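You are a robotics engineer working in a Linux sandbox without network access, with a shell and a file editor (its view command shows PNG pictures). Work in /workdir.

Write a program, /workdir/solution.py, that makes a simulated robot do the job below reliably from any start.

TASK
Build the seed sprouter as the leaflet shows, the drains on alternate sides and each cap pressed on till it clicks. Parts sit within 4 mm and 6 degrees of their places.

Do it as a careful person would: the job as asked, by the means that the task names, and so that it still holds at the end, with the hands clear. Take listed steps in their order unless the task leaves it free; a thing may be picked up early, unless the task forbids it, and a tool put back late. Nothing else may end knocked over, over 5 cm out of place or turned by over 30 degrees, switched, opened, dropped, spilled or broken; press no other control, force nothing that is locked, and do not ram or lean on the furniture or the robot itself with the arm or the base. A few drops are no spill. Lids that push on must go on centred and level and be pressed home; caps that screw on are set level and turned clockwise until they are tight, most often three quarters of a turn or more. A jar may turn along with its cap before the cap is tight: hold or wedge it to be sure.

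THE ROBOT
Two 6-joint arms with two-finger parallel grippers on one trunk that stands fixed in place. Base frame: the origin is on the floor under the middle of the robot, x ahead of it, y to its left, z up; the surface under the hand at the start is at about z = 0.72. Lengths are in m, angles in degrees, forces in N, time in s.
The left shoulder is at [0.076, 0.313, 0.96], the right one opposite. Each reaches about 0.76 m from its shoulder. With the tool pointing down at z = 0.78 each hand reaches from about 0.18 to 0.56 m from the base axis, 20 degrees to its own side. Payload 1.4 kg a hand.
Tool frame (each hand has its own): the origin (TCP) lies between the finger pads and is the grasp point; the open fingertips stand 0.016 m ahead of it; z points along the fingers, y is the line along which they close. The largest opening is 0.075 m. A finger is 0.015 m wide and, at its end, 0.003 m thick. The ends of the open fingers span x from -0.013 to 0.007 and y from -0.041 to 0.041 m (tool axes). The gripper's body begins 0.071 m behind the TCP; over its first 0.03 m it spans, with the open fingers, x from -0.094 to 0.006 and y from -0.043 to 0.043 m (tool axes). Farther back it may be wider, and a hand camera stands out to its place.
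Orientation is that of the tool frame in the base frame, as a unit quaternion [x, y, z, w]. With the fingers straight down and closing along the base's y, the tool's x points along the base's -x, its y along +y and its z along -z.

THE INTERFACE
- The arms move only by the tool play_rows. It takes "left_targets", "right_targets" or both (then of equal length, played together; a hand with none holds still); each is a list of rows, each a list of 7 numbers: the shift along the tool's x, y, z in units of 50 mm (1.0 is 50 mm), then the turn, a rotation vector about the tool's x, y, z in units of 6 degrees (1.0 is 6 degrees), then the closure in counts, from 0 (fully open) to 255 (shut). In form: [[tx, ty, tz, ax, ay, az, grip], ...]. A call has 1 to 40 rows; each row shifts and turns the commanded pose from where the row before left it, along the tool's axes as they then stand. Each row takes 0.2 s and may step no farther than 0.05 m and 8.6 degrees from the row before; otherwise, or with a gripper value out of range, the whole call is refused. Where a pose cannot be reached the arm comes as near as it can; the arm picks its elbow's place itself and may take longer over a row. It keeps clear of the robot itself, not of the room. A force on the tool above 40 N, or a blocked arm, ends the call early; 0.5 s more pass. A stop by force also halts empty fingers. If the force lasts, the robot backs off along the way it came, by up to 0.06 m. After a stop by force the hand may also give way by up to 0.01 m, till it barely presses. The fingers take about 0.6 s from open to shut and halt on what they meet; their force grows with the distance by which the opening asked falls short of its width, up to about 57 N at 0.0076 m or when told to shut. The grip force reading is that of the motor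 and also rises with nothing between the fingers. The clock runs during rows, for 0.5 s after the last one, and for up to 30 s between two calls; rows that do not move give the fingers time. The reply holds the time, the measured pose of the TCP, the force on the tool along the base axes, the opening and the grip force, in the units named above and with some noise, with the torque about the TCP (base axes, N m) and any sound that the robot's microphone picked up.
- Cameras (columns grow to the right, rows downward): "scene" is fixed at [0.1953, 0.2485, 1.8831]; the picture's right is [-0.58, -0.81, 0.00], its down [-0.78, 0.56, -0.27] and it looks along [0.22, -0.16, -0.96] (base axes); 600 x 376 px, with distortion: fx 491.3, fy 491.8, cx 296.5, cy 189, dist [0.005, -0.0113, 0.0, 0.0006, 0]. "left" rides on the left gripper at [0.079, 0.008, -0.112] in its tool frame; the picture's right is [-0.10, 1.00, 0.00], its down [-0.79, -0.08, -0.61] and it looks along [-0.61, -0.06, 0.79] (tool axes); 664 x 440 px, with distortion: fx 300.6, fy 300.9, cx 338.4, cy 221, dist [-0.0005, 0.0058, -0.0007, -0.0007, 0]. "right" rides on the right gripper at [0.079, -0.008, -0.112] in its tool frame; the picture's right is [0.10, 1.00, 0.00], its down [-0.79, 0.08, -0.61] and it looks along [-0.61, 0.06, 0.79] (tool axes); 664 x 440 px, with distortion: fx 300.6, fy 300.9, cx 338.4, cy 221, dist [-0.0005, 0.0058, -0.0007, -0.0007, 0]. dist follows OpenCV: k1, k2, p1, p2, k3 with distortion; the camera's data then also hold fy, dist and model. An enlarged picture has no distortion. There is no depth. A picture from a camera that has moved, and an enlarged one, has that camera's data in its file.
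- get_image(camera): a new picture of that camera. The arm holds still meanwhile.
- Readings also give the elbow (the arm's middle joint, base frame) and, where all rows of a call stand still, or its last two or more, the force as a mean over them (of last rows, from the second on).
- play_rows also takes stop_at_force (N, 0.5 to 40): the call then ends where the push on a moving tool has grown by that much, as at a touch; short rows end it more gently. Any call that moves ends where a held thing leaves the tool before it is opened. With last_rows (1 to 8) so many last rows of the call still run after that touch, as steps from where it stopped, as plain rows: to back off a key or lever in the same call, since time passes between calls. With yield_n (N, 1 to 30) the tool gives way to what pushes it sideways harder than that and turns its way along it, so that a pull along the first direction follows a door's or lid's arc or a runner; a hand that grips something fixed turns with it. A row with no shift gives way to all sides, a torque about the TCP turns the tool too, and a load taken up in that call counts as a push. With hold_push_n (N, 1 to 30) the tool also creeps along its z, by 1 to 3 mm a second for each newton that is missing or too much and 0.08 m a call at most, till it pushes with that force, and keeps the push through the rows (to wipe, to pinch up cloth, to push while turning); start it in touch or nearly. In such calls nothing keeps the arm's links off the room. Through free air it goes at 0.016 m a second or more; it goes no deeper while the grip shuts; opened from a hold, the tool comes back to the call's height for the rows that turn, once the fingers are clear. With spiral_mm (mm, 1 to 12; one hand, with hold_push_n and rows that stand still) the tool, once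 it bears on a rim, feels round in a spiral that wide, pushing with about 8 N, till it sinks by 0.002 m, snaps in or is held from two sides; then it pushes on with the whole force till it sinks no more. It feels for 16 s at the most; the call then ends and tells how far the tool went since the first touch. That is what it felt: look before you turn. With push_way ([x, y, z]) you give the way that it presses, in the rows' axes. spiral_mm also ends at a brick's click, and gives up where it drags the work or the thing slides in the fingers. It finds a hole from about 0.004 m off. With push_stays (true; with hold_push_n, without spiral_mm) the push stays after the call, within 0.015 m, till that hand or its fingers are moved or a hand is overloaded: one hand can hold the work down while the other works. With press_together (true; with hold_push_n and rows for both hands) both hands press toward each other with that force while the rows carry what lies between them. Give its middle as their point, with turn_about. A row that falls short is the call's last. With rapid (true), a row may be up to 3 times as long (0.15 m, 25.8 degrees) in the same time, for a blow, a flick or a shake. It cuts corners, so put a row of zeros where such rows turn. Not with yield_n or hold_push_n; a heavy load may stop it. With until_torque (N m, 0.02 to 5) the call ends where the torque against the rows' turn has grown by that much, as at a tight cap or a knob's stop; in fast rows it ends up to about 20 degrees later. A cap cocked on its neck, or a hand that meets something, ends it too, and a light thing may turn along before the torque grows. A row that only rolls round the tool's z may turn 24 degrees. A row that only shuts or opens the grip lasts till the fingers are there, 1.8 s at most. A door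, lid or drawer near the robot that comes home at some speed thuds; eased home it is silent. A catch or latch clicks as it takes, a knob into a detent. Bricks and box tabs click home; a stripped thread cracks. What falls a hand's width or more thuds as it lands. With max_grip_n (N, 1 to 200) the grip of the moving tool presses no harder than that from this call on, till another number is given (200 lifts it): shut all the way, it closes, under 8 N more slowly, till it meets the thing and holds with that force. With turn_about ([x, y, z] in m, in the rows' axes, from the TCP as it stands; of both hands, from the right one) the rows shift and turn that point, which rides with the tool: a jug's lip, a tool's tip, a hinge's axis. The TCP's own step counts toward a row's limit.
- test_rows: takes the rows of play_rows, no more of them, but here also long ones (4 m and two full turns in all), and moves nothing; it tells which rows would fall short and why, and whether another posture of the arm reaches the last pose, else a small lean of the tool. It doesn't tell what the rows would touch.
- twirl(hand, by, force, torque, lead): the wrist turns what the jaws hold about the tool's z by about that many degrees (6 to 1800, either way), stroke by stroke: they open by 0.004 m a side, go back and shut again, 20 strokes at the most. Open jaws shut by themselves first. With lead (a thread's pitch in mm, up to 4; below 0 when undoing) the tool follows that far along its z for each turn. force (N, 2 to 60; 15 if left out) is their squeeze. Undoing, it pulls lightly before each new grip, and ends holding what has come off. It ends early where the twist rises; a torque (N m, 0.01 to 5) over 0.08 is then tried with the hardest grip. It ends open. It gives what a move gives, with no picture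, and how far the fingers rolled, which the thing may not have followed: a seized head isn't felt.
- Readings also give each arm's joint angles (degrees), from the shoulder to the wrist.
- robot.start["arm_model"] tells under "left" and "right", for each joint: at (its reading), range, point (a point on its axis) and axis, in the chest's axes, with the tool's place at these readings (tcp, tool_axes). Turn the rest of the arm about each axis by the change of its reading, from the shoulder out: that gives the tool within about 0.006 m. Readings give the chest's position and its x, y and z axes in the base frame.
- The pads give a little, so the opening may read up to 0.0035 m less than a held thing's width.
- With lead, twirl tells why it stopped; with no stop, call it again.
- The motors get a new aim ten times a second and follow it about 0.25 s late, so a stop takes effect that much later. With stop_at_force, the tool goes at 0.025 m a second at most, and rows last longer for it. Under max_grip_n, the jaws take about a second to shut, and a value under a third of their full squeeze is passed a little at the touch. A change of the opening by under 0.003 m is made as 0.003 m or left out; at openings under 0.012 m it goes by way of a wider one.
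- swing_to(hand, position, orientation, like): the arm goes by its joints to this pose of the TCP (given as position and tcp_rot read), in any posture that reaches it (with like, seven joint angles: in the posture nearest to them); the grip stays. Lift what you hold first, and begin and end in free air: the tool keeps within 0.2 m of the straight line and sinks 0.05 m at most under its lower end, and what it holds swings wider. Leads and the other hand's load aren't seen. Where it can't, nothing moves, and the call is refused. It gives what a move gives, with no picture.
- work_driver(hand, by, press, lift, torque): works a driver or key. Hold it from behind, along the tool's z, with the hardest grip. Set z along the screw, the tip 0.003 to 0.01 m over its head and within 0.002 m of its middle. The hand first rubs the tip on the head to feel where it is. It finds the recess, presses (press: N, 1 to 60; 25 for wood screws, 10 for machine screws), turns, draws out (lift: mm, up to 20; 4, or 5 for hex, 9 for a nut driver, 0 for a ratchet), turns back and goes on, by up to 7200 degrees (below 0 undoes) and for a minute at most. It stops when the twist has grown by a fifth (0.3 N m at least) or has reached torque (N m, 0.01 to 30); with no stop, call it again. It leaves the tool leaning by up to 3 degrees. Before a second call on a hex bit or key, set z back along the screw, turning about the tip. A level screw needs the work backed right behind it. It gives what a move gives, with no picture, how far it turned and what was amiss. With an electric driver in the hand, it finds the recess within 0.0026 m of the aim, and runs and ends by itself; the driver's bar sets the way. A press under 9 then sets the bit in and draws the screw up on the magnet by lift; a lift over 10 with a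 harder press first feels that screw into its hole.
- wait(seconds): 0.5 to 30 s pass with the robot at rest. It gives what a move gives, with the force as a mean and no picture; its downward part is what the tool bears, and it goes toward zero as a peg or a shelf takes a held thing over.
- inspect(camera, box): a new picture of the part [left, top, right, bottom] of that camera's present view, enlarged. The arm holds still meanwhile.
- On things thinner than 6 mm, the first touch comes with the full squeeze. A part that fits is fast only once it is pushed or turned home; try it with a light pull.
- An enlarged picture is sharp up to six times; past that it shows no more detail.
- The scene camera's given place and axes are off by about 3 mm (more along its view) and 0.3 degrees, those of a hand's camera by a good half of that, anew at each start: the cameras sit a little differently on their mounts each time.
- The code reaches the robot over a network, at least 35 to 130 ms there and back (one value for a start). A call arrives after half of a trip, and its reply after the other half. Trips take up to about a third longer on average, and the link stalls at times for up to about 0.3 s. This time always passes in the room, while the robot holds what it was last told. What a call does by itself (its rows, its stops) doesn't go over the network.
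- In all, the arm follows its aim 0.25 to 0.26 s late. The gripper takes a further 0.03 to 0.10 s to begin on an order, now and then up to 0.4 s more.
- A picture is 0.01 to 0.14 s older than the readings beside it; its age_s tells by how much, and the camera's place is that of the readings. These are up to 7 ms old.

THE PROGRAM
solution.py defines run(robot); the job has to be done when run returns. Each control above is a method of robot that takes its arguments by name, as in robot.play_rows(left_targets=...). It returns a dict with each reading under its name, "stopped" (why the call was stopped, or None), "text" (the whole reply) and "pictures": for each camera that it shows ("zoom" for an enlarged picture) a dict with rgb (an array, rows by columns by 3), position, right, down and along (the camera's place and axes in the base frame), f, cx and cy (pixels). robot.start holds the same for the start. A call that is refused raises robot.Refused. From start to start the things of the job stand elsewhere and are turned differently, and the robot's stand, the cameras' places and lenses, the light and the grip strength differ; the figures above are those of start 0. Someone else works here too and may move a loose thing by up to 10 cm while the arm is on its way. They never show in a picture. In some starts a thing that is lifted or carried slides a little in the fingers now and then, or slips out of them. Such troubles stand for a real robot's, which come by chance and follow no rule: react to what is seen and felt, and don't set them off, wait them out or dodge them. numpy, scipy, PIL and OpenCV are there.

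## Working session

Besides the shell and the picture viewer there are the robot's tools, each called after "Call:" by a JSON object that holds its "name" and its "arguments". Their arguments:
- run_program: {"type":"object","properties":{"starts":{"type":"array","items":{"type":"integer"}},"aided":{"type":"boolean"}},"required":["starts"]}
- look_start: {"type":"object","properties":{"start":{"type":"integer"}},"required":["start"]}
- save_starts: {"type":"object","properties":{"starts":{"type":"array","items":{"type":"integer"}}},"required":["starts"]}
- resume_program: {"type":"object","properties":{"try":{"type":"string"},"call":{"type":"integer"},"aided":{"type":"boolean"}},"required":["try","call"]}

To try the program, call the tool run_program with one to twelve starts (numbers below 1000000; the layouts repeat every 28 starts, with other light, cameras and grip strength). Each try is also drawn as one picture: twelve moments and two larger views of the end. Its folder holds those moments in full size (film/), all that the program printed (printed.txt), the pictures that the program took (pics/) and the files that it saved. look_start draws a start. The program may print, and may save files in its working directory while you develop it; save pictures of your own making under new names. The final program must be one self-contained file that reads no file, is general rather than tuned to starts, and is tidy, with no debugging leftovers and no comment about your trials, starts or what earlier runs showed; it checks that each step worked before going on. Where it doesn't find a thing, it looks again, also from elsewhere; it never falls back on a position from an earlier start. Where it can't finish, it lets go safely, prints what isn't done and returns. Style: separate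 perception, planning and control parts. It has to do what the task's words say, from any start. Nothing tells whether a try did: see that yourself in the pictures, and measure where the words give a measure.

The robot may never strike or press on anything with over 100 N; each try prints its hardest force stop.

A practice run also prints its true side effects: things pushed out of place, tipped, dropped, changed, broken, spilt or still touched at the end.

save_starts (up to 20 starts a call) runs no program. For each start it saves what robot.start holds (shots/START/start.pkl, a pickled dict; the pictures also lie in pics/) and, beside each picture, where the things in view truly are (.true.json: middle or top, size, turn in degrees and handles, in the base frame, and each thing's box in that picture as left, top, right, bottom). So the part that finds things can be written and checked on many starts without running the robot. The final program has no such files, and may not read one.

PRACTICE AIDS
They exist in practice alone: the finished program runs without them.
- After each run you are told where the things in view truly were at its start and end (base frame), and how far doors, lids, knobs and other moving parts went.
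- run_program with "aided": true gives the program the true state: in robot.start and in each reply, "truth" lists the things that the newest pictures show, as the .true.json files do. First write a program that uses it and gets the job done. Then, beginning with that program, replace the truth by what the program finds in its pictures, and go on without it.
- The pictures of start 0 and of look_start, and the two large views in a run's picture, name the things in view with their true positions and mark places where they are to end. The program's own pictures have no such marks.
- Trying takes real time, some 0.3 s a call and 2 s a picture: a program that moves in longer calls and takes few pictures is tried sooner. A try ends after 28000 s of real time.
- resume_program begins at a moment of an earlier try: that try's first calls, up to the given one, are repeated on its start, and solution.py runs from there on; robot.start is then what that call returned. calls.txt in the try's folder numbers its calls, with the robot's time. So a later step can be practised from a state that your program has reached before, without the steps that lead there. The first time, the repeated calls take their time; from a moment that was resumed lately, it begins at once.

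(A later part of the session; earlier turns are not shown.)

```bash
cd /workdir && wc -l dev/p[0-9]*_*.py && ls runs | tail -20
```

```text
   446 dev/p1_geometry.py
   227 dev/p2_fit.py
   100 dev/p3_find.py
   368 dev/p4_world.py
   405 dev/p5_plan.py
   106 dev/p6_motion.py
   427 dev/p7_job.py
  2079 total
014_start3
014_start5
014_start8
015_start0
015_start5
016_start5
016_start7
016_start8
017_start10
017_start11
017_start12
017_start28
017_start29
017_start31
017_start4
017_start5
017_start6
017_start7
017_start8
017_start9
```

```bash
cd /workdir && cat dev/p7_job.py
```

```text
# Poses to look from: swing toward the arm's own side, distance from its axis, height and lean.
VIEWPOINTS = {"left": ((-42, 0.25, 1.0, 3), (-12, 0.23, 1.01, 0), (22, 0.22, 1.01, 0), (14, 0.40, 1.0, 15), (-12, 0.42, 1.0, 15),
                       (-35, 0.42, 1.0, 15)),
              "right": ((-5, 0.23, 1.01, 0), (-40, 0.25, 1.0, 3), (-28, 0.42, 1.0, 15), (0, 0.42, 1.0, 15))}
PARKED = (10, 0.23, 0.99, 10)
KIT = [DISH, SEED_TRAY, SEED_TRAY, SEED_TRAY, WATER_TRAY, LID, holder_shape(HOLDER_SLOTS), VENT_CAP] + [SIPHON_CAP] * 4


def viewpoint(hand, swing, distance, z, lean):
    heading = ARMS[hand].side * swing * DEG
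    return tool_pose(np.r_[ARMS[hand].base[:2] + distance * rot_z(heading)[:2, 0], z], heading, lean * DEG)


class Scout:
    """Moves the cameras about to find the kit's parts, and to find them again when they are gone."""

    def __init__(self, world, eyes, planner, motion):
        self.world, self.eyes, self.planner, self.motion = world, eyes, planner, motion
        self.missing = list(KIT)
        self.last_loss = np.array([0.5, 0.0, TABLE])
        self.dice = np.random.default_rng(0)

    def park(self, hand):
        self.motion.travel(hand, viewpoint(hand, *PARKED))

    def scan(self, camera):
        count = len(self.world.parts)
        self.eyes.scan(camera, self.missing)
        for part in self.world.parts[count:]:
            self.missing.remove(part.shape)
        self.planner.mark_ground()

    def scan_from(self, hand, view):
        try:
            self.park(other_hand(hand))
            self.motion.grip(hand, 0.0)
            self.motion.travel(hand, viewpoint(hand, *view))
        except Mishap as mishap:
            print(mishap)
        self.scan(hand)

    def survey(self):
        """Looks over the whole table, and ties the scene camera to what was found."""
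        for hand in HANDS:
            self.motion.grip(hand, 0.0)
        for hand in HANDS:
            for view in VIEWPOINTS[hand]:
                self.scan_from(hand, view)
        self.park("right")
        for part in self.world.parts:
            if part.shape in (DISH, *TRAYS):
                self.eyes.look("scene", part)

    def search(self):
        """Looks for what is missing: from where the cameras are, from the viewpoints, and from near them."""
        def remoteness(choice):
            camera = self.world.lens[choice[0]].moved(viewpoint(choice[0], *choice[1]) @ self.world.mount(choice[0]))
            return length(camera.project(self.last_loss) - camera.centre) + 1000 * length(camera.eye - self.last_loss)

        for camera in HANDS + ("scene",):
            if self.missing:
                self.scan(camera)
        choices = sorted(((hand, view) for hand in HANDS for view in VIEWPOINTS[hand] if not self.world.held(hand)), key=remoteness)
        choices += [(hand, view + self.dice.uniform(-1, 1, 4) * (14, 0.04, 0.0, 6)) for hand, view in choices]
        for hand, view in choices:
            if self.missing:
                self.scan_from(hand, view)
        if self.missing:
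            self.scan("scene")

    def forget(self, part):
        self.last_loss = self.world.frame(part)[:3, 3]
        self.world.parts.remove(part)
        self.missing.append(part.shape)

    def find_stack(self, camera, top):
        """Looks for the stack, which is not where it was."""
        if not any(self.eyes.follow(eye, top) for eye in (camera, "scene", other_hand(camera))) and not top.built:
            self.forget(top)

    def check_around(self, hand, place, without):
        """Makes sure that the loose parts near a place, where the hand is about to go down, are still where they were."""
        for part in self.world.loose():
            if part is not without and length((part.frame[:3, 3] - place)[:2]) < 0.17 + part.shape.size[1] / 2:
                there = None
                for camera in (hand, "scene", other_hand(hand)):
                    if not there and self.eyes.in_view(camera, part):
                        there = bool(self.eyes.look(camera, part, nudge(part)))
                if there is False:
                    self.forget(part)
                    raise Mishap(f"the {part.shape.name} has been moved")


class Handler:
    """Takes, drags, sets down and fits single parts, and checks each move in pictures."""

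    def __init__(self, world, eyes, planner, motion, scout):
        self.world, self.eyes, self.planner, self.motion, self.scout = world, eyes, planner, motion, scout
        self.wary = True

    def approach(self, part, hand, grasp, heights):
        """Comes down to the grasp by these heights, measuring the part at each."""
        def above(height):
            return shifted(part.frame @ grasp, height * UP)

        self.motion.travel(hand, above(heights[0]))
        for height in heights:
            within = 1.5 * MM + 0.07 * height
            for _ in range(3):
                self.motion.settle(hand, above(height), within)
                if self.eyes.look(hand, part, nudge(part), 0.62 if height == heights[0] else 0.5) is False:
                    self.scout.forget(part)
                    raise Mishap(f"the {part.shape.name} is not where it was")
                if size_of(step_between(self.world.tool(hand), above(height))) < within:
                    break
            if height == heights[0] and self.wary:
                self.scout.check_around(hand, above(0.0)[:3, 3], part)

    def take(self, source, carry):
        """Takes the part that the source offers, and gives it."""
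        world, motion, hand, grasps = self.world, self.motion, carry.hand, grasps_of(source.shape)
        self.scout.park(other_hand(hand))
        motion.grip(hand, grasps.approach)
        self.approach(source.part, hand, source.offset @ carry.grasp, PICK_HEIGHTS[::-1])
        motion.grip(hand, 0.0)
        if not self.holds(hand, source.shape):
            motion.grip(hand, grasps.approach)
            raise Mishap(f"the fingers missed the {source.shape.name}")
        part = source.part
        if source.rest:
            part.shape, part = source.rest, world.add(source.shape, source.frame, spread(MM, DEG))
        world.pinch(part, hand, carry.grasp)
        motion.lift(hand, PICK_HEIGHTS[-1])
        self.see_held(hand, part)
        return part

    def drag(self, part, carry):
        """Draws the part over the table with the tips of the shut fingers."""
        motion, hand = self.motion, carry.hand
        self.scout.park(other_hand(hand))
        motion.grip(hand, 0.0)
        self.approach(part, hand, carry.grasp, (PICK_HEIGHTS[-1], 25 * MM, 6 * MM))
        motion.sink(hand, (self.world.tool(hand) - part.frame @ carry.grasp)[2, 3] + 3.5 * MM)
        start = self.world.read[hand]
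        motion.push(hand, [start], 3.0)
        motion.push(hand, [shifted(start, share * (carry.seat.frame - part.frame)[:3, 3]) for share in np.linspace(0, 1.1, 6)], 3.0)
        motion.lift(hand, PICK_HEIGHTS[-1])
        self.scout.forget(part)

    def holds(self, hand, shape):
        opening = self.world.opening[hand]
        return opening > 0.8 * MM and abs(opening - grasps_of(shape).width) < 3.6 * MM

    def see_held(self, camera, part):
        """Measures a held part, which may have slid a little or far. Tells what a look tells."""
        self.feel_held(part)
        seen = self.eyes.look(camera, part, slide(part))
        return self.eyes.look(camera, part, slide(part, 2.5)) if seen is False else seen

    def feel_held(self, part):
        if not self.holds(part.hand, part.shape):
            raise Mishap(f"the {part.shape.name} slipped out")

    def miss(self, part, seat, height=0.0):
        """The step from this height over the seat to where the part is."""
        step = step_between(shifted(seat.frame, height * UP), self.world.frame(part))
        step[5] *= bool(part.shape.period)
        return step

    def proud(self, part, seat):
        """How far the highest corner of the part stands over where it should be."""
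        return (apply(self.world.frame(part), part.shape.corners) - apply(seat.frame, part.shape.corners))[:, 2].max()

    def bring(self, part, seat, height, within):
        self.motion.settle(part.hand, shifted(seat.frame, height * UP) @ inverse(part.frame), within)

    def lower(self, part, seat, aside=np.zeros(3)):
        """Lowers the part till something bears it. Once inside its seat, it is shifted aside within its play."""
        for _ in range(10):
            left = self.miss(part, seat)[2]
            if left < -5 * MM or self.motion.lag(part.hand) > (1.2 * MM if left < 2 * MM else 5 * MM):
                break
            inside = left < 5.5 * MM
            self.motion.sink(part.hand, min(7 * MM, max(left + 0.5 * MM, 2 * MM)), aside * inside)
            aside = aside * (not inside)

    def plumb(self, watcher, base):
        """The shift within the next layer's play that keeps the stack's top over the dish."""
        dish = next(part for part in self.world.parts if part.shape is DISH)
        if dish is not base and watcher in HANDS:
            self.world.loosen(dish, on_table(DISH, MM, 0.5 * DEG))
            self.eyes.look(watcher, dish, nudge(dish))
        return np.clip(1.5 * (dish.frame - base.frame)[:3, 3], -2 * MM, 2 * MM) * (1, 1, 0)

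    def watch(self, part, base, watcher):
        """Measures the held part against its base, and makes sure that both are as expected."""
        self.feel_held(part)
        seen = there = None
        if part.shape not in (LID, *TRAYS) or watcher not in HANDS:
            there = self.eyes.look(part.hand, base, nudge(base))
        if part.shape not in CAPS:
            seen, there = self.eyes.compare(watcher, part, base)
        if there is False:
            self.check_base(base, watcher)
        if not seen and self.see_held(watcher, part) is False and watcher in HANDS:
            self.world.loosen(part, slide(part))
            raise Mishap(f"the {part.shape.name} is not seen in the fingers as expected")

    def check_base(self, base, watcher):
        if self.eyes.look(watcher, base, nudge(base)) is False and watcher in HANDS:
            self.scout.find_stack(watcher, base)
            raise Mishap(f"the {base.shape.name} is not where it was")

    def press(self, hand):
        """Presses straight down, harder and harder, till a click is heard or the push is as hard as a cap can need."""
        line = self.world.read[hand]
        for force in np.arange(6.0, 35.0, 3.5):
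            line = shifted(line, (self.world.read[hand] - line)[2, 3] * UP)
            if not self.motion.clicked and self.world.force[hand][2] < 31:
                self.motion.push(hand, [line], force)
        self.motion.push(hand, [line], 0.0)

    def let_go(self, part, seat):
        hand = part.hand
        self.world.hand_over(part, None)
        self.motion.grip(hand, grasps_of(part.shape).release)
        self.world.loosen(part, spread(MM, DEG))
        self.motion.lift(hand, seat.heights[-1])

    def carry_over(self, part, seat):
        """Carries the held part to where its way down to the seat begins."""
        self.scout.park(other_hand(part.hand))
        self.motion.travel(part.hand, shifted(seat.frame, seat.entry * UP) @ inverse(part.frame))
        self.see_held(part.hand, part)

    def set_down(self, part, seat):
        hand = part.hand
        self.carry_over(part, seat)
        if self.wary:
            self.scout.check_around(hand, seat.frame[:3, 3], part)
        self.bring(part, seat, seat.gates[0], 1.5 * MM)
        self.lower(part, seat)
        self.let_go(part, seat)
        self.world.reset(part, levelled(part.frame, TABLE), nudge(part))
        if self.eyes.look(hand, part) is False:
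            self.scout.forget(part)

    def post_watcher(self, part, seat):
        """Sets the free hand where its camera sees the seat. Gives the camera that is to watch."""
        watcher = other_hand(part.hand)
        lookout = self.planner.lookout(watcher, part, seat)
        if lookout is None:
            self.scout.park(watcher)
            return "scene"
        self.motion.grip(watcher, 0.0)
        self.motion.travel(watcher, lookout)
        return watcher

    def align(self, part, seat, watcher):
        """Leads the part down to the seat's last gate, measuring it against the base at each stop."""
        stops = [(seat.entry, 5 * MM), (seat.gates[0] + 10 * MM, 2 * MM)] + [(gate, 0.7 * MM) for gate in seat.gates]
        for height, within in stops:
            for _ in range(4):
                self.bring(part, seat, height, 0.7 * within)
                self.watch(part, seat.base, watcher)
                miss = size_of(self.miss(part, seat, height), part.shape.size[1] / 2)
                if miss < within:
                    break
            if miss > within + MM:
                raise Mishap(f"the {part.shape.name} does not line up")

    def install(self, part, seat):
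        """Fits the held part onto its seat, and checks that it sits there."""
        motion, eyes, hand, base = self.motion, self.eyes, part.hand, seat.base
        self.carry_over(part, seat)
        watcher = self.post_watcher(part, seat)
        self.check_base(base, watcher)
        aside = self.plumb(watcher, base) if part.shape in (LID, *TRAYS) else np.zeros(3)
        self.align(part, seat, watcher)
        motion.clicked = False
        self.lower(part, seat, aside)
        self.watch(part, base, watcher)
        if self.proud(part, seat) > 4 * MM and not motion.clicked:
            motion.lift(hand, seat.gates[0])
            self.world.loosen(part, slide(part, 0.4))
            raise Mishap(f"the {part.shape.name} does not go in")
        if part.shape in CAPS:
            self.press(hand)
        self.let_go(part, seat)
        eyes.look(watcher, base, nudge(base))
        if part.shape in CAPS and motion.clicked:
            self.world.reset(part, seat.frame, spread(0.5 * MM, 0.5 * DEG))
        else:
            self.check_seating(part, seat, (watcher, hand))

    def check_seating(self, part, seat, cameras):
        for slack in (spread(2 * MM, 2 * DEG), spread(7 * MM, 7 * DEG)):
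            if any([self.eyes.look(camera, part, slack) for camera in cameras]):
                break
        else:
            self.scout.forget(part)
            raise Mishap(f"the {part.shape.name} is not on its seat")
        if part.shape in CAPS:
            raise Mishap(f"the {part.shape.name} has not clicked")
        miss = self.miss(part, seat)
        if length(miss[:2]) > 2.8 * MM or self.proud(part, seat) > 3 * MM or length(miss[3:]) > 4.5 * DEG:
            raise Mishap(f"the {part.shape.name} does not sit right")


# The leaflet's steps: the part, and for a tray the side of its drain (degrees from straight ahead).
LEAFLET = [(SEED_TRAY, -90), (DIVIDER, None), (SIPHON_CAP, None), (SEED_TRAY, 90), (DIVIDER, None), (SIPHON_CAP, None),
           (SEED_TRAY, -90), (DIVIDER, None), (SIPHON_CAP, None), (WATER_TRAY, 90), (SIPHON_CAP, None),
           (LID, None), (VENT_CAP, None)]


class Job:
    """Works through the leaflet, with several attempts at each step."""

    ATTEMPTS, DRAGS = 14, 7

    def __init__(self, robot):
        self.world = World(robot.start)
        self.eyes, self.planner = Eyes(robot, self.world), Planner(self.world)
        self.motion = Motion(robot, self.world, self.planner)
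        self.scout = Scout(self.world, self.eyes, self.planner, self.motion)
        self.handler = Handler(self.world, self.eyes, self.planner, self.motion, self.scout)
        self.stack, self.drags = [], 0

    def load(self):
        return next((part for part in self.world.parts if part.hand), None)

    def top(self):
        """The part that the next one goes on."""
        if not self.stack and not self.world.loose(DISH):
            raise Mishap("the dish is not found")
        return (self.stack or self.world.loose(DISH))[-1]

    def clear_way(self, part):
        """Brings the part nearer, if it is out of reach or would be once the sprouter has grown."""
        later = [(TOWER, levelled(self.top().frame, TABLE))]
        if part.shape in (DISH, DIVIDER) or part.shape.colour == "wood" or self.planner.within_reach(part.shape, part.frame, later):
            return
        carry = self.planner.rescue(part, later)
        if carry:
            self.handler.set_down(self.handler.take(Source(part), carry), carry.seat)
        elif part.shape in (LID, *CAPS) and self.drags < self.DRAGS and (carry := self.planner.drag(part, later)):
            self.drags += 1
            self.handler.drag(part, carry)
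            self.scout.search()

    def attempt(self, shape, side):
        """Brings a step of the leaflet nearer to its end. Tells whether it is done."""
        self.scout.search()
        if not self.load():
            for part in self.world.loose():
                if part in self.world.parts:
                    self.clear_way(part)
        part, seat = self.load(), seat_on(self.top(), shape, side)
        if not part:
            source, carry = self.planner.fetch(shape, seat)
            if not carry:
                raise Mishap(f"no {shape.name} is within reach")
            part, seat = self.handler.take(source, carry), carry.seat
        elif self.planner.setbacks % 4 == 3 and part.shape is not DIVIDER:
            seat = None
        seat = seat and part.shape is shape and self.planner.placing(part, [seat])
        if seat and seat.base:
            self.handler.install(part, seat)
            seat.base.built = part.built = True
            self.stack += [part] * (shape in (LID, *TRAYS))
            return True
        self.put_away(part, seat)
        return False

    def put_away(self, part, seat=None):
        """Sets the held part down on the table."""
        seat = seat or self.planner.placing(part, self.planner.rests(part.shape, self.world.frame(part)[:3, 3], self.world.bodies([part])))
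        if not seat:
            raise Mishap(f"there is no free place for the {part.shape.name}")
        self.handler.set_down(part, seat)

    def recover(self):
        """Notes what has left the fingers, and gets the hands clear."""
        for hand in HANDS:
            part = self.world.held(hand)
            if part and not self.handler.holds(hand, part.shape):
                self.scout.forget(part)
            if self.planner.clearance(hand) < 15 * MM:
                self.motion.lift(hand, 55 * MM)

    def persist(self, action, attempts):
        """Repeats an action, recovering from mishaps, till it tells that it is done. Tells whether it did."""
        troubled = False
        for count in range(attempts):
            self.handler.wary, self.planner.setbacks = count < attempts // 2, count
            try:
                if troubled:
                    self.recover()
                troubled = False
                if action():
                    return True
            except Mishap as mishap:
                print(mishap)
                troubled = True
        return False

    def finish(self):
        """Sets down what is still held, and takes both hands away."""
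        if self.load():
            self.put_away(self.load())
        for hand in HANDS:
            self.scout.park(hand)
        return True

    def run(self):
        self.persist(lambda: self.scout.survey() or True, 2)
        for index, (shape, side) in enumerate(LEAFLET):
            if not self.persist(lambda: self.attempt(shape, side), self.ATTEMPTS):
                print("Not done:", ", ".join(shape.name for shape, _ in LEAFLET[index:]))
                break
        else:
            print("The sprouter is built.")
        self.persist(lambda: self.recover() or self.finish(), 3)


def run(robot):
    Job(robot).run()
```

```bash
cd /workdir && cat dev/p1_geometry.py
```

```text
"""Builds the seed sprouter: dish, three seed trays, water tray, lid, dividers and caps.

The file has four parts. Geometry holds the parts' and the gripper's measures. Perception finds
the parts in pictures and fits their edges. Planning chooses grasps and paths. Control moves the
arms, checks each step and runs the job.
"""
import copy
import functools
import itertools
import math

import cv2
import numpy as np
from scipy.linalg import block_diag
from scipy.spatial import ConvexHull, cKDTree
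from scipy.spatial.transform import Rotation

# ======================================================================================
# Geometry
# ======================================================================================

MM = 0.001
DEG = math.pi / 180
TABLE = 0.72
HANDS = ("left", "right")
UP = np.array([0.0, 0.0, 1.0])


def rot(vector):
    return cv2.Rodrigues(np.array(vector, float))[0]


def rotvec(matrix):
    return Rotation.from_matrix(matrix).as_rotvec()


def rot_z(angle):
    c, s = math.cos(angle), math.sin(angle)
    return np.array([[c, -s, 0.0], [s, c, 0.0], [0.0, 0.0, 1.0]])


def rot_y(angle):
    c, s = math.cos(angle), math.sin(angle)
    return np.array([[c, 0.0, s], [0.0, 1.0, 0.0], [-s, 0.0, c]])


def pose(turn=None, place=(0.0, 0.0, 0.0)):
    result = np.eye(4)
    if turn is not None:
        result[:3, :3] = turn
    result[:3, 3] = place
    return result


def inverse(frame):
    return pose(frame[:3, :3].T, -frame[:3, :3].T @ frame[:3, 3])


def apply(frame, points):
    """Points carried by a frame, or by each of an array of frames."""
    if frame.ndim == 2:
        return np.asarray(points, float) @ frame[:3, :3].T + frame[:3, 3]
    return points @ frame[:, :3, :3].transpose(0, 2, 1) + frame[:, None, :3, 3]


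def shifted(frame, shift):
    result = frame.copy()
    result[..., :3, 3] += shift
    return result


def nudged(frame, step):
    """The frame after a step (shift, rotation vector) in base axes about its own origin."""
    return pose(rot(step[3:]) @ frame[:3, :3], frame[:3, 3] + step[:3])


def step_between(start, end):
    """The step for which nudged(start, step) is end."""
    return np.r_[end[:3, 3] - start[:3, 3], rotvec(end[:3, :3] @ start[:3, :3].T)]


def upright(x, y, z, yaw=0.0):
    return pose(rot_z(yaw), (x, y, z))


def yaw_of(frame):
    return math.atan2(frame[1, 0] - frame[0, 1], frame[0, 0] + frame[1, 1])


def tilt_of(frame):
    return math.acos(min(1.0, max(-1.0, frame[2, 2])))


def levelled(frame, z=None):
    return upright(frame[0, 3], frame[1, 3], frame[2, 3] if z is None else z, yaw_of(frame))


def wrap(angle, period=2 * math.pi):
    return (angle + period / 2) % period - period / 2


def length(vector):
    return float(np.linalg.norm(vector))


def skew(v):
    return np.array([[0.0, -v[2], v[1]], [v[2], 0.0, -v[0]], [-v[1], v[0], 0.0]])


def tool_pose(place, heading, lean=0.0):
    """Fingers down, camera on the side opposite to the heading, tips leaning toward the heading."""
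    return pose(rot_z(heading) @ rot_y(-lean) @ np.diag([-1.0, 1.0, -1.0]), place)


def spread(shift, turn):
    """Covariance of a step from its standard deviations (one number or three for each half)."""
    return np.diag(np.r_[np.ones(3) * shift, np.ones(3) * turn] ** 2)


def lever(origin, point):
    """Turns a step of a body, taken about origin, into the same step taken about point."""
    result = np.eye(6)
    result[:3, 3:] = -skew(np.asarray(point) - origin)
    return result


class Box:
    def __init__(self, low, high):
        self.low, self.high = np.array(low) * MM, np.array(high) * MM

    def crossing(self, points, ways):
        """Where along the rays they enter and leave the box."""
        ways = np.where(np.abs(ways) < 1e-9, 1e-9, ways)
        a, b = (self.low + 0.2 * MM - points) / ways, (self.high - 0.2 * MM - points) / ways
        return np.minimum(a, b).max(1), np.maximum(a, b).min(1)

    def distance(self, points):
        over = np.maximum(self.low - points, points - self.high)
        return np.linalg.norm(np.maximum(over, 0), axis=-1) + np.minimum(over.max(-1), 0)


class Cylinder:
    """Upright, with its axis at x = offset."""

    def __init__(self, radius, bottom, top, offset=0.0):
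        self.radius, self.bottom, self.top = radius * MM, bottom * MM, top * MM
        self.axis = np.array([offset * MM, 0.0])

    def crossing(self, points, ways):
        p, d = points[:, :2] - self.axis, ways[:, :2]
        a, b = (d * d).sum(1) + 1e-12, (p * d).sum(1)
        square = b * b - a * ((p * p).sum(1) - (self.radius - 0.2 * MM) ** 2)
        root = np.sqrt(np.maximum(square, 0))
        rise = np.where(np.abs(ways[:, 2]) < 1e-9, 1e-9, ways[:, 2])
        u, v = (self.bottom + 0.2 * MM - points[:, 2]) / rise, (self.top - 0.2 * MM - points[:, 2]) / rise
        return np.maximum((-b - root) / a, np.minimum(u, v)), np.minimum((-b + root) / a, np.maximum(u, v))

    def distance(self, points):
        out = np.linalg.norm(points[..., :2] - self.axis, axis=-1) - self.radius
        over = np.maximum(self.bottom - points[..., 2], points[..., 2] - self.top)
        return np.hypot(np.maximum(out, 0), np.maximum(over, 0)) + np.minimum(np.maximum(out, over), 0)


MAIN, MINOR, RING = 0, 1, 2


class Shape:
    """A part's solids and the edges that show in pictures. Measures in mm, origin under its middle.

    The period is the turn after which the part looks the same again; 0 for a round part.
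    """

    def __init__(self, name, colour, size, solids, period=360):
        self.name, self.colour, self.solids = name, colour, solids
        self.period = period * DEG
        self.size = np.array(size) * MM
        self.middle = np.array([0.0, 0.0, self.size[2] / 2])
        self.corners = np.array(list(itertools.product((-0.5, 0.5), (-0.5, 0.5), (0, 1)))) * self.size
        self.points, self.tangents, self.kinds = np.zeros((0, 3)), np.zeros((0, 3)), np.zeros(0, int)
        self.outlines = []

    def add(self, points, tangents, kind):
        self.points = np.vstack([self.points, points * MM])
        self.tangents = np.vstack([self.tangents, tangents])
        self.kinds = np.r_[self.kinds, np.broadcast_to(kind, len(points))]

    def line(self, start, end, count, kind=MAIN):
        start, way = np.array(start, float), np.subtract(end, start)
        share = (np.arange(count)[:, None] + 0.5) / count
        self.add(start + share * way, np.tile(way / length(way), (count, 1)), kind)

    def rectangle(self, half_x, half_y, z, count, kind=MAIN):
        for sign in (-1, 1):
            self.line((sign * half_x, 2 - half_y, z), (sign * half_x, half_y - 2, z), count, kind)
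            self.line((2 - half_x, sign * half_y, z), (half_x - 2, sign * half_y, z), count, kind)

    def circle(self, radius, z, count, kind=MAIN, offset=0.0, within=np.inf):
        angle = np.arange(count) * 2 * math.pi / count
        points = np.c_[offset + radius * np.cos(angle), radius * np.sin(angle), np.full(count, z)]
        keep = np.abs(points[:, :2]).max(1) < within
        self.add(points[keep], np.c_[-np.sin(angle), np.cos(angle), 0 * angle][keep], kind)

    def edges(self, eye):
        """Points, tangents and kinds of the edges, with the round sides' outlines as seen from eye."""
        points, tangents, kinds = [self.points], [self.tangents], [self.kinds]
        for side, count, kind in self.outlines:
            way = eye[:2] - side.axis
            if length(way) > 1.5 * side.radius:
                heights = np.linspace(side.bottom + MM, side.top - MM, count)
                for sign in (-1, 1):
                    angle = math.atan2(way[1], way[0]) + sign * math.acos(side.radius / length(way))
                    foot = side.axis + side.radius * np.array([math.cos(angle), math.sin(angle)])
                    points.append(np.c_[np.tile(foot, (count, 1)), heights])
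                    tangents.append(np.tile(UP, (count, 1)))
                    kinds.append(np.full(count, kind))
        return np.vstack(points), np.vstack(tangents), np.concatenate(kinds)

    def hides(self, points, eye, behind=False):
        """Which points (in the part's frame) the part hides from the eye, or with behind also backs."""
        hidden = np.zeros(len(points), bool)
        for solid in self.solids:
            enter, leave = solid.crossing(points, eye - points)
            hidden |= np.minimum(leave, 1.0) > np.maximum(enter, -10.0 * behind) + 1e-6
        return hidden

    def distance(self, points):
        return np.min([solid.distance(points) for solid in self.solids], axis=0)


OUTER, INNER, FOOT, FLOOR, RIM, DRAIN = 65.0, 62.0, 7.0, 11.0, 42.0, 33.0
HOLDER_SLOTS = (-40, 0, 40)


def walls(bottom, top):
    """Four walls that stop short of the rounded corners."""
    half = OUTER - 1.8
    return [box for low, high in ((-OUTER, -INNER), (INNER, OUTER))
            for box in (Box((low, -half, bottom + 0.5), (high, half, top)), Box((-half, low, bottom + 0.5), (half, high, top)))]


def add_rim(shape, bottom, top):
    shape.rectangle(OUTER - 0.1, OUTER - 0.1, top - 0.1, 22)
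    shape.rectangle(INNER, INNER, top - 0.1, 22)
    shape.rectangle(OUTER - 0.1, OUTER - 0.1, bottom + 0.5, 12, MINOR)
    for x, y in itertools.product((0.9 - OUTER, OUTER - 0.9), repeat=2):
        shape.line((x, y, bottom + 3), (x, y, top - 3), 5, MINOR)


def tray_shape(name, colour, ribs):
    solids = walls(FOOT, RIM) + [Box((-INNER, -INNER, FOOT + 0.5), (INNER, INNER, FLOOR)), Cylinder(5, FLOOR, 22, DRAIN)]
    if ribs:
        solids += [Box((-6, 54, FLOOR), (6, INNER, 32)), Box((-6, -INNER, FLOOR), (6, -54, 32))]
    shape = Shape(name, colour, (130, 130, RIM), solids)
    add_rim(shape, FOOT, RIM)
    shape.circle(3.0, 23.5, 12, MINOR, DRAIN)
    for ring in range(11):
        shape.circle(11.7 + 7.31 * ring, FLOOR + 0.5, 24 + 4 * ring, RING, DRAIN, within=58)
    return shape


def dish_shape():
    shape = Shape("drip dish", "white", (130, 130, 46), walls(0, 46) + [Box((-INNER, -INNER, 0.5), (INNER, INNER, 3))], 90)
    add_rim(shape, 0, 46)
    shape.rectangle(INNER, INNER, 3, 8, MINOR)
    return shape


def lid_shape():
    knob, nipple = Cylinder(16, FLOOR, 29.5), Cylinder(7, 30, 39)
    shape = Shape("lid", "white", (130, 130, 40), [Box((-OUTER, -OUTER, FOOT + 0.4), (OUTER, OUTER, FLOOR)), knob, nipple], 90)
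    shape.rectangle(OUTER - 0.1, OUTER - 0.1, FLOOR - 0.1, 26)
    shape.rectangle(OUTER - 0.1, OUTER - 0.1, FOOT + 0.4, 16, MINOR)
    shape.circle(16, FLOOR, 32, MINOR)
    shape.circle(16, 29.5, 32, MINOR)
    shape.circle(7, 39, 16, MINOR)
    shape.outlines = [(knob, 8, MINOR), (nipple, 4, MINOR)]
    return shape


def cap_shape(name, colour, radius, height):
    side = Cylinder(radius, 0, height - 1.5)
    shape = Shape(name, colour, (2 * radius, 2 * radius, height), [side, Cylinder(radius - 1.5, 0, height)], 0)
    shape.circle(radius, 0, 48)
    shape.circle(radius - 1.5, height, 36)
    shape.outlines = [(side, 12, MAIN)]
    return shape


def divider_shape():
    shape = Shape("divider", "white", (3, 122, 22), [Box((-1.5, -61, 0.3), (1.5, 61, 21.8))], 180)
    for sign in (-1, 1):
        shape.line((sign * 1.5, -59, 21.8), (sign * 1.5, 59, 21.8), 44)
        shape.line((sign * 1.5, -59, 0.3), (sign * 1.5, 59, 0.3), 28, MINOR)
        for z in (0, 22):
            shape.line((-0.6, sign * 61, z), (0.6, sign * 61, z), 3, MINOR)
        for x in (-1.5, 1.5):
            shape.line((x, sign * 61, 2), (x, sign * 61, 20), 8, MINOR)
    return shape


@functools.lru_cache(maxsize=None)
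def holder_shape(slots):
    """The wooden holder with dividers standing in these slots."""
    solids = [Box((-58, -45, 0), (58, 45, 8))]
    solids += [Box((x - 6, y - 6, 8), (x + 6, y + 6, 17)) for x in HOLDER_SLOTS for y in (-36, 36)]
    solids += [Box((x - 1.5, -61, 8.3), (x + 1.5, 61, 29.8)) for x in slots]
    shape = Shape("divider holder", "wood", (116, 122, 30), solids, period=180)
    shape.slots = slots
    shape.rectangle(58, 45, 8, 24)
    shape.rectangle(58, 45, 0, 16, MINOR)
    for x in slots:
        shape.add(DIVIDER.points / MM + (x, 0, 8), DIVIDER.tangents, DIVIDER.kinds)
    return shape


SEED_TRAY = tray_shape("seed tray", "green", ribs=True)
WATER_TRAY = tray_shape("water tray", "blue", ribs=False)
DISH, LID, DIVIDER = dish_shape(), lid_shape(), divider_shape()
SIPHON_CAP, VENT_CAP = cap_shape("siphon cap", "red", 9.5, 20), cap_shape("vent cap", "yellow", 14, 16)
TRAYS, CAPS = (SEED_TRAY, WATER_TRAY), (SIPHON_CAP, VENT_CAP)
TOWER = Shape("finished sprouter", None, (130, 130, 206), [Box((-OUTER, -OUTER, 0), (OUTER, OUTER, 190)), Cylinder(16, 0, 206)])
STAND = Shape("stand", None, (360, 900, 1400), [Box((-100, -440, 785), (168, 440, 862)), Cylinder(45, 0, 1400, -30)])

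# A finger's sections in the tool frame: z, the least and the greatest x, and its thickness (mm).
FINGER = ((16, -4, 6, 3), (0, -13, 6.5, 6), (-30, -33, 7, 17), (-48, -58, 7, 24), (-60, -92, 7, 29), (-71, -94, 7, 29))
# The gripper's body as boxes (mm) with their frames in the tool frame: slide, motor, stalk and camera.
BODY = (((-94, -48, -101), (8, 48, -66), pose()), ((-76, -32, -200), (-12, 32, -101), pose()),
        ((-12, -20, -136), (80, 20, -107), pose()),
        ((-13, -21, -26), (13, 21, 0), pose(rot_y(-37.6 * DEG), (0.079, 0, -0.112))))
WIDEST = 75 * MM
PADS = np.array([0, 0, 8]) * MM
FINGERTIPS = np.array(list(itertools.product((-4, 6), (-3, 3), (16,)))) * MM


def gripper_hulls(opening):
    """The fingers and the body as corner points of convex pieces in the tool frame."""
    hulls = []
    for sign in (-1, 1):
        for sections in zip(FINGER, FINGER[1:]):
            hulls.append(np.array([(x * MM, sign * (opening / 2 + y * MM), z * MM)
                                   for z, low, high, thick in sections for x in (low, high) for y in (0, thick)]))
    return hulls + [apply(frame, np.array(list(itertools.product(*zip(low, high)))) * MM) for low, high, frame in BODY]


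def skin(corners, spacing, faces):
    """Points on the edges, or on the faces too, of one of the gripper's pieces."""
    block = corners.reshape(2, 2, 2, 3)
    counts = [2 + int(np.linalg.norm(np.diff(block, axis=axis), axis=-1).max() / spacing) for axis in range(3)]
    shares = np.array(list(itertools.product(*(np.linspace(0, 1, count) for count in counts))))
    shares = shares[(shares % 1 == 0).sum(1) >= (1 if faces else 2)]
    return np.einsum("na,nb,nc,abcd->nd", *(np.c_[1 - share, share] for share in shares.T), block)


@functools.lru_cache(maxsize=None)
def gripper_cloud(opening):
    """Points that cover the gripper in the tool frame, and the room that each needs round it."""
    hulls = gripper_hulls(opening)
    pieces = [(skin(hull, 3.5 * MM if hull[:, 2].min() > -35 * MM else 10 * MM, False), 0.0) for hull in hulls[:-len(BODY)]]
    pieces += [(skin(hull, 18 * MM, True), 3 * MM) for hull in hulls[-len(BODY):]]
    return np.vstack([points for points, _ in pieces]), np.concatenate([np.full(len(points), room) for points, room in pieces])


class Arm:
    """An arm's kinematics. Its joints: swing, shoulder, elbow and wrist pitch, side tilt, and roll.

    The methods take one pose or posture, or arrays of them.
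    """

    SHOULDER, UPPER, FORE, WRIST = 0.02, 0.264, 0.2523, 0.0737
    TOOL = np.array([0.044, 0.0, 0.1666])
    LOW = np.array([-100, -85, 20.5, -74, -88, -118]) * DEG
    HIGH = np.array([100, 115, 158, 101.8, 88, 118]) * DEG
    STIFFNESS = np.array([170.0, 400.0, 380.0, 11.0, 13.0, 13.0])

    def __init__(self, hand):
        self.side = 1 if hand == "left" else -1
        self.base = np.array([0.06, 0.3 * self.side, 0.96])

    def solve(self, tools):
        """The joints for tool poses. Out of reach, the elbow's bend comes out below zero."""
        turn = tools[..., :3, :3]
        wrist = tools[..., :3, 3] - turn @ self.TOOL - self.base
        swing = np.arctan2(wrist[..., 1], wrist[..., 0])
        c, s = np.cos(swing)[..., None], np.sin(swing)[..., None]
        ahead, across = c * turn[..., 0, :] + s * turn[..., 1, :], c * turn[..., 1, :] - s * turn[..., 0, :]
        pitch = np.arctan2(ahead[..., 2], turn[..., 2, 2]) % (2 * math.pi)
        out = np.hypot(wrist[..., 0], wrist[..., 1]) - self.SHOULDER - self.WRIST * np.sin(pitch)
        up = wrist[..., 2] - self.WRIST * np.cos(pitch)
        cosine = (out ** 2 + up ** 2 - self.UPPER ** 2 - self.FORE ** 2) / (2 * self.UPPER * self.FORE)
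        elbow = np.arccos(np.clip(cosine, -1, 1))
        shoulder = np.arctan2(out, up) - np.arctan2(self.FORE * np.sin(elbow), self.UPPER + self.FORE * np.cos(elbow))
        return np.stack([swing, shoulder, elbow - np.maximum(cosine - 1, 0), pitch - shoulder - elbow,
                         -np.arcsin(np.clip(across[..., 2], -1, 1)), np.arctan2(across[..., 0], across[..., 1])], -1)

    def slack(self, joints):
        """How far the joint nearest to its limit is from it."""
        return np.minimum(joints - self.LOW, self.HIGH - joints).min(-1)

    def chain(self, joints):
        """The tool's pose, and a point and the direction of each joint's axis."""
        swing, side, roll = joints[..., 0], joints[..., 4, None], joints[..., 5, None]
        outward = np.stack([np.cos(swing), np.sin(swing), 0 * swing], -1)
        normal = np.cross(UP, outward)
        pitches = np.cumsum(joints[..., 1:4], -1)[..., None]
        links = np.sin(pitches) * outward[..., None, :] + np.cos(pitches) * UP
        points = [self.base + 0 * outward, self.base + self.SHOULDER * outward]
        for index, size in enumerate((self.UPPER, self.FORE, self.WRIST)):
            points.append(points[-1] + size * links[..., index, :])
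        hinge = np.cross(normal, links[..., 2, :])
        along = np.cos(side) * links[..., 2, :] - np.sin(side) * normal
        x = np.cos(roll) * hinge + np.sin(roll) * np.cross(along, hinge)
        tools = np.zeros(joints.shape[:-1] + (4, 4))
        tools[..., :3, :3] = np.stack([x, np.cross(along, x), along], -1)
        tools[..., :3, 3] = points[-1] + tools[..., :3, :3] @ self.TOOL
        tools[..., 3, 3] = 1
        return tools, np.stack(points + points[-1:], -2), np.stack([UP + 0 * outward, normal, normal, normal, hinge, along], -2)

    def jacobian(self, joints):
        """The tool's step for a small turn of each joint."""
        tool, points, axes = self.chain(joints)
        return np.vstack([np.cross(axes, tool[:3, 3] - points).T, axes.T])

    def straining(self, tool, force):
        """The aim that makes the soft joints put this force on what holds the tool at this pose."""
        joints = self.solve(tool)
        return self.chain(joints + force @ self.jacobian(joints)[:3] / self.STIFFNESS)[0]

    def hulls(self, joints):
        """The links as corner points of convex pieces."""
        balls, ways = self.balls(joints), 0.8 * LINK_RADIUS * np.vstack([np.eye(3), -np.eye(3)])
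        return [np.vstack([a + ways, b + ways]) for a, b in zip(balls, balls[1:])]

    def balls(self, joints):
        """Centres of balls of LINK_RADIUS that cover the links from the elbow to the wrist's motors."""
        _, points, axes = self.chain(joints)
        shoulder, elbow, knuckle, wrist = (points[..., index, :] for index in range(1, 5))
        centres = [(shoulder + 2 * elbow) / 3] + [elbow + share * (knuckle - elbow) for share in np.linspace(0, 1, 6)]
        return np.stack(centres + [wrist, wrist - 0.06 * axes[..., 4, :]], -2)


def other_hand(hand):
    return HANDS[1 - HANDS.index(hand)]


LINK_RADIUS = 0.045
ARMS = {hand: Arm(hand) for hand in HANDS}
```

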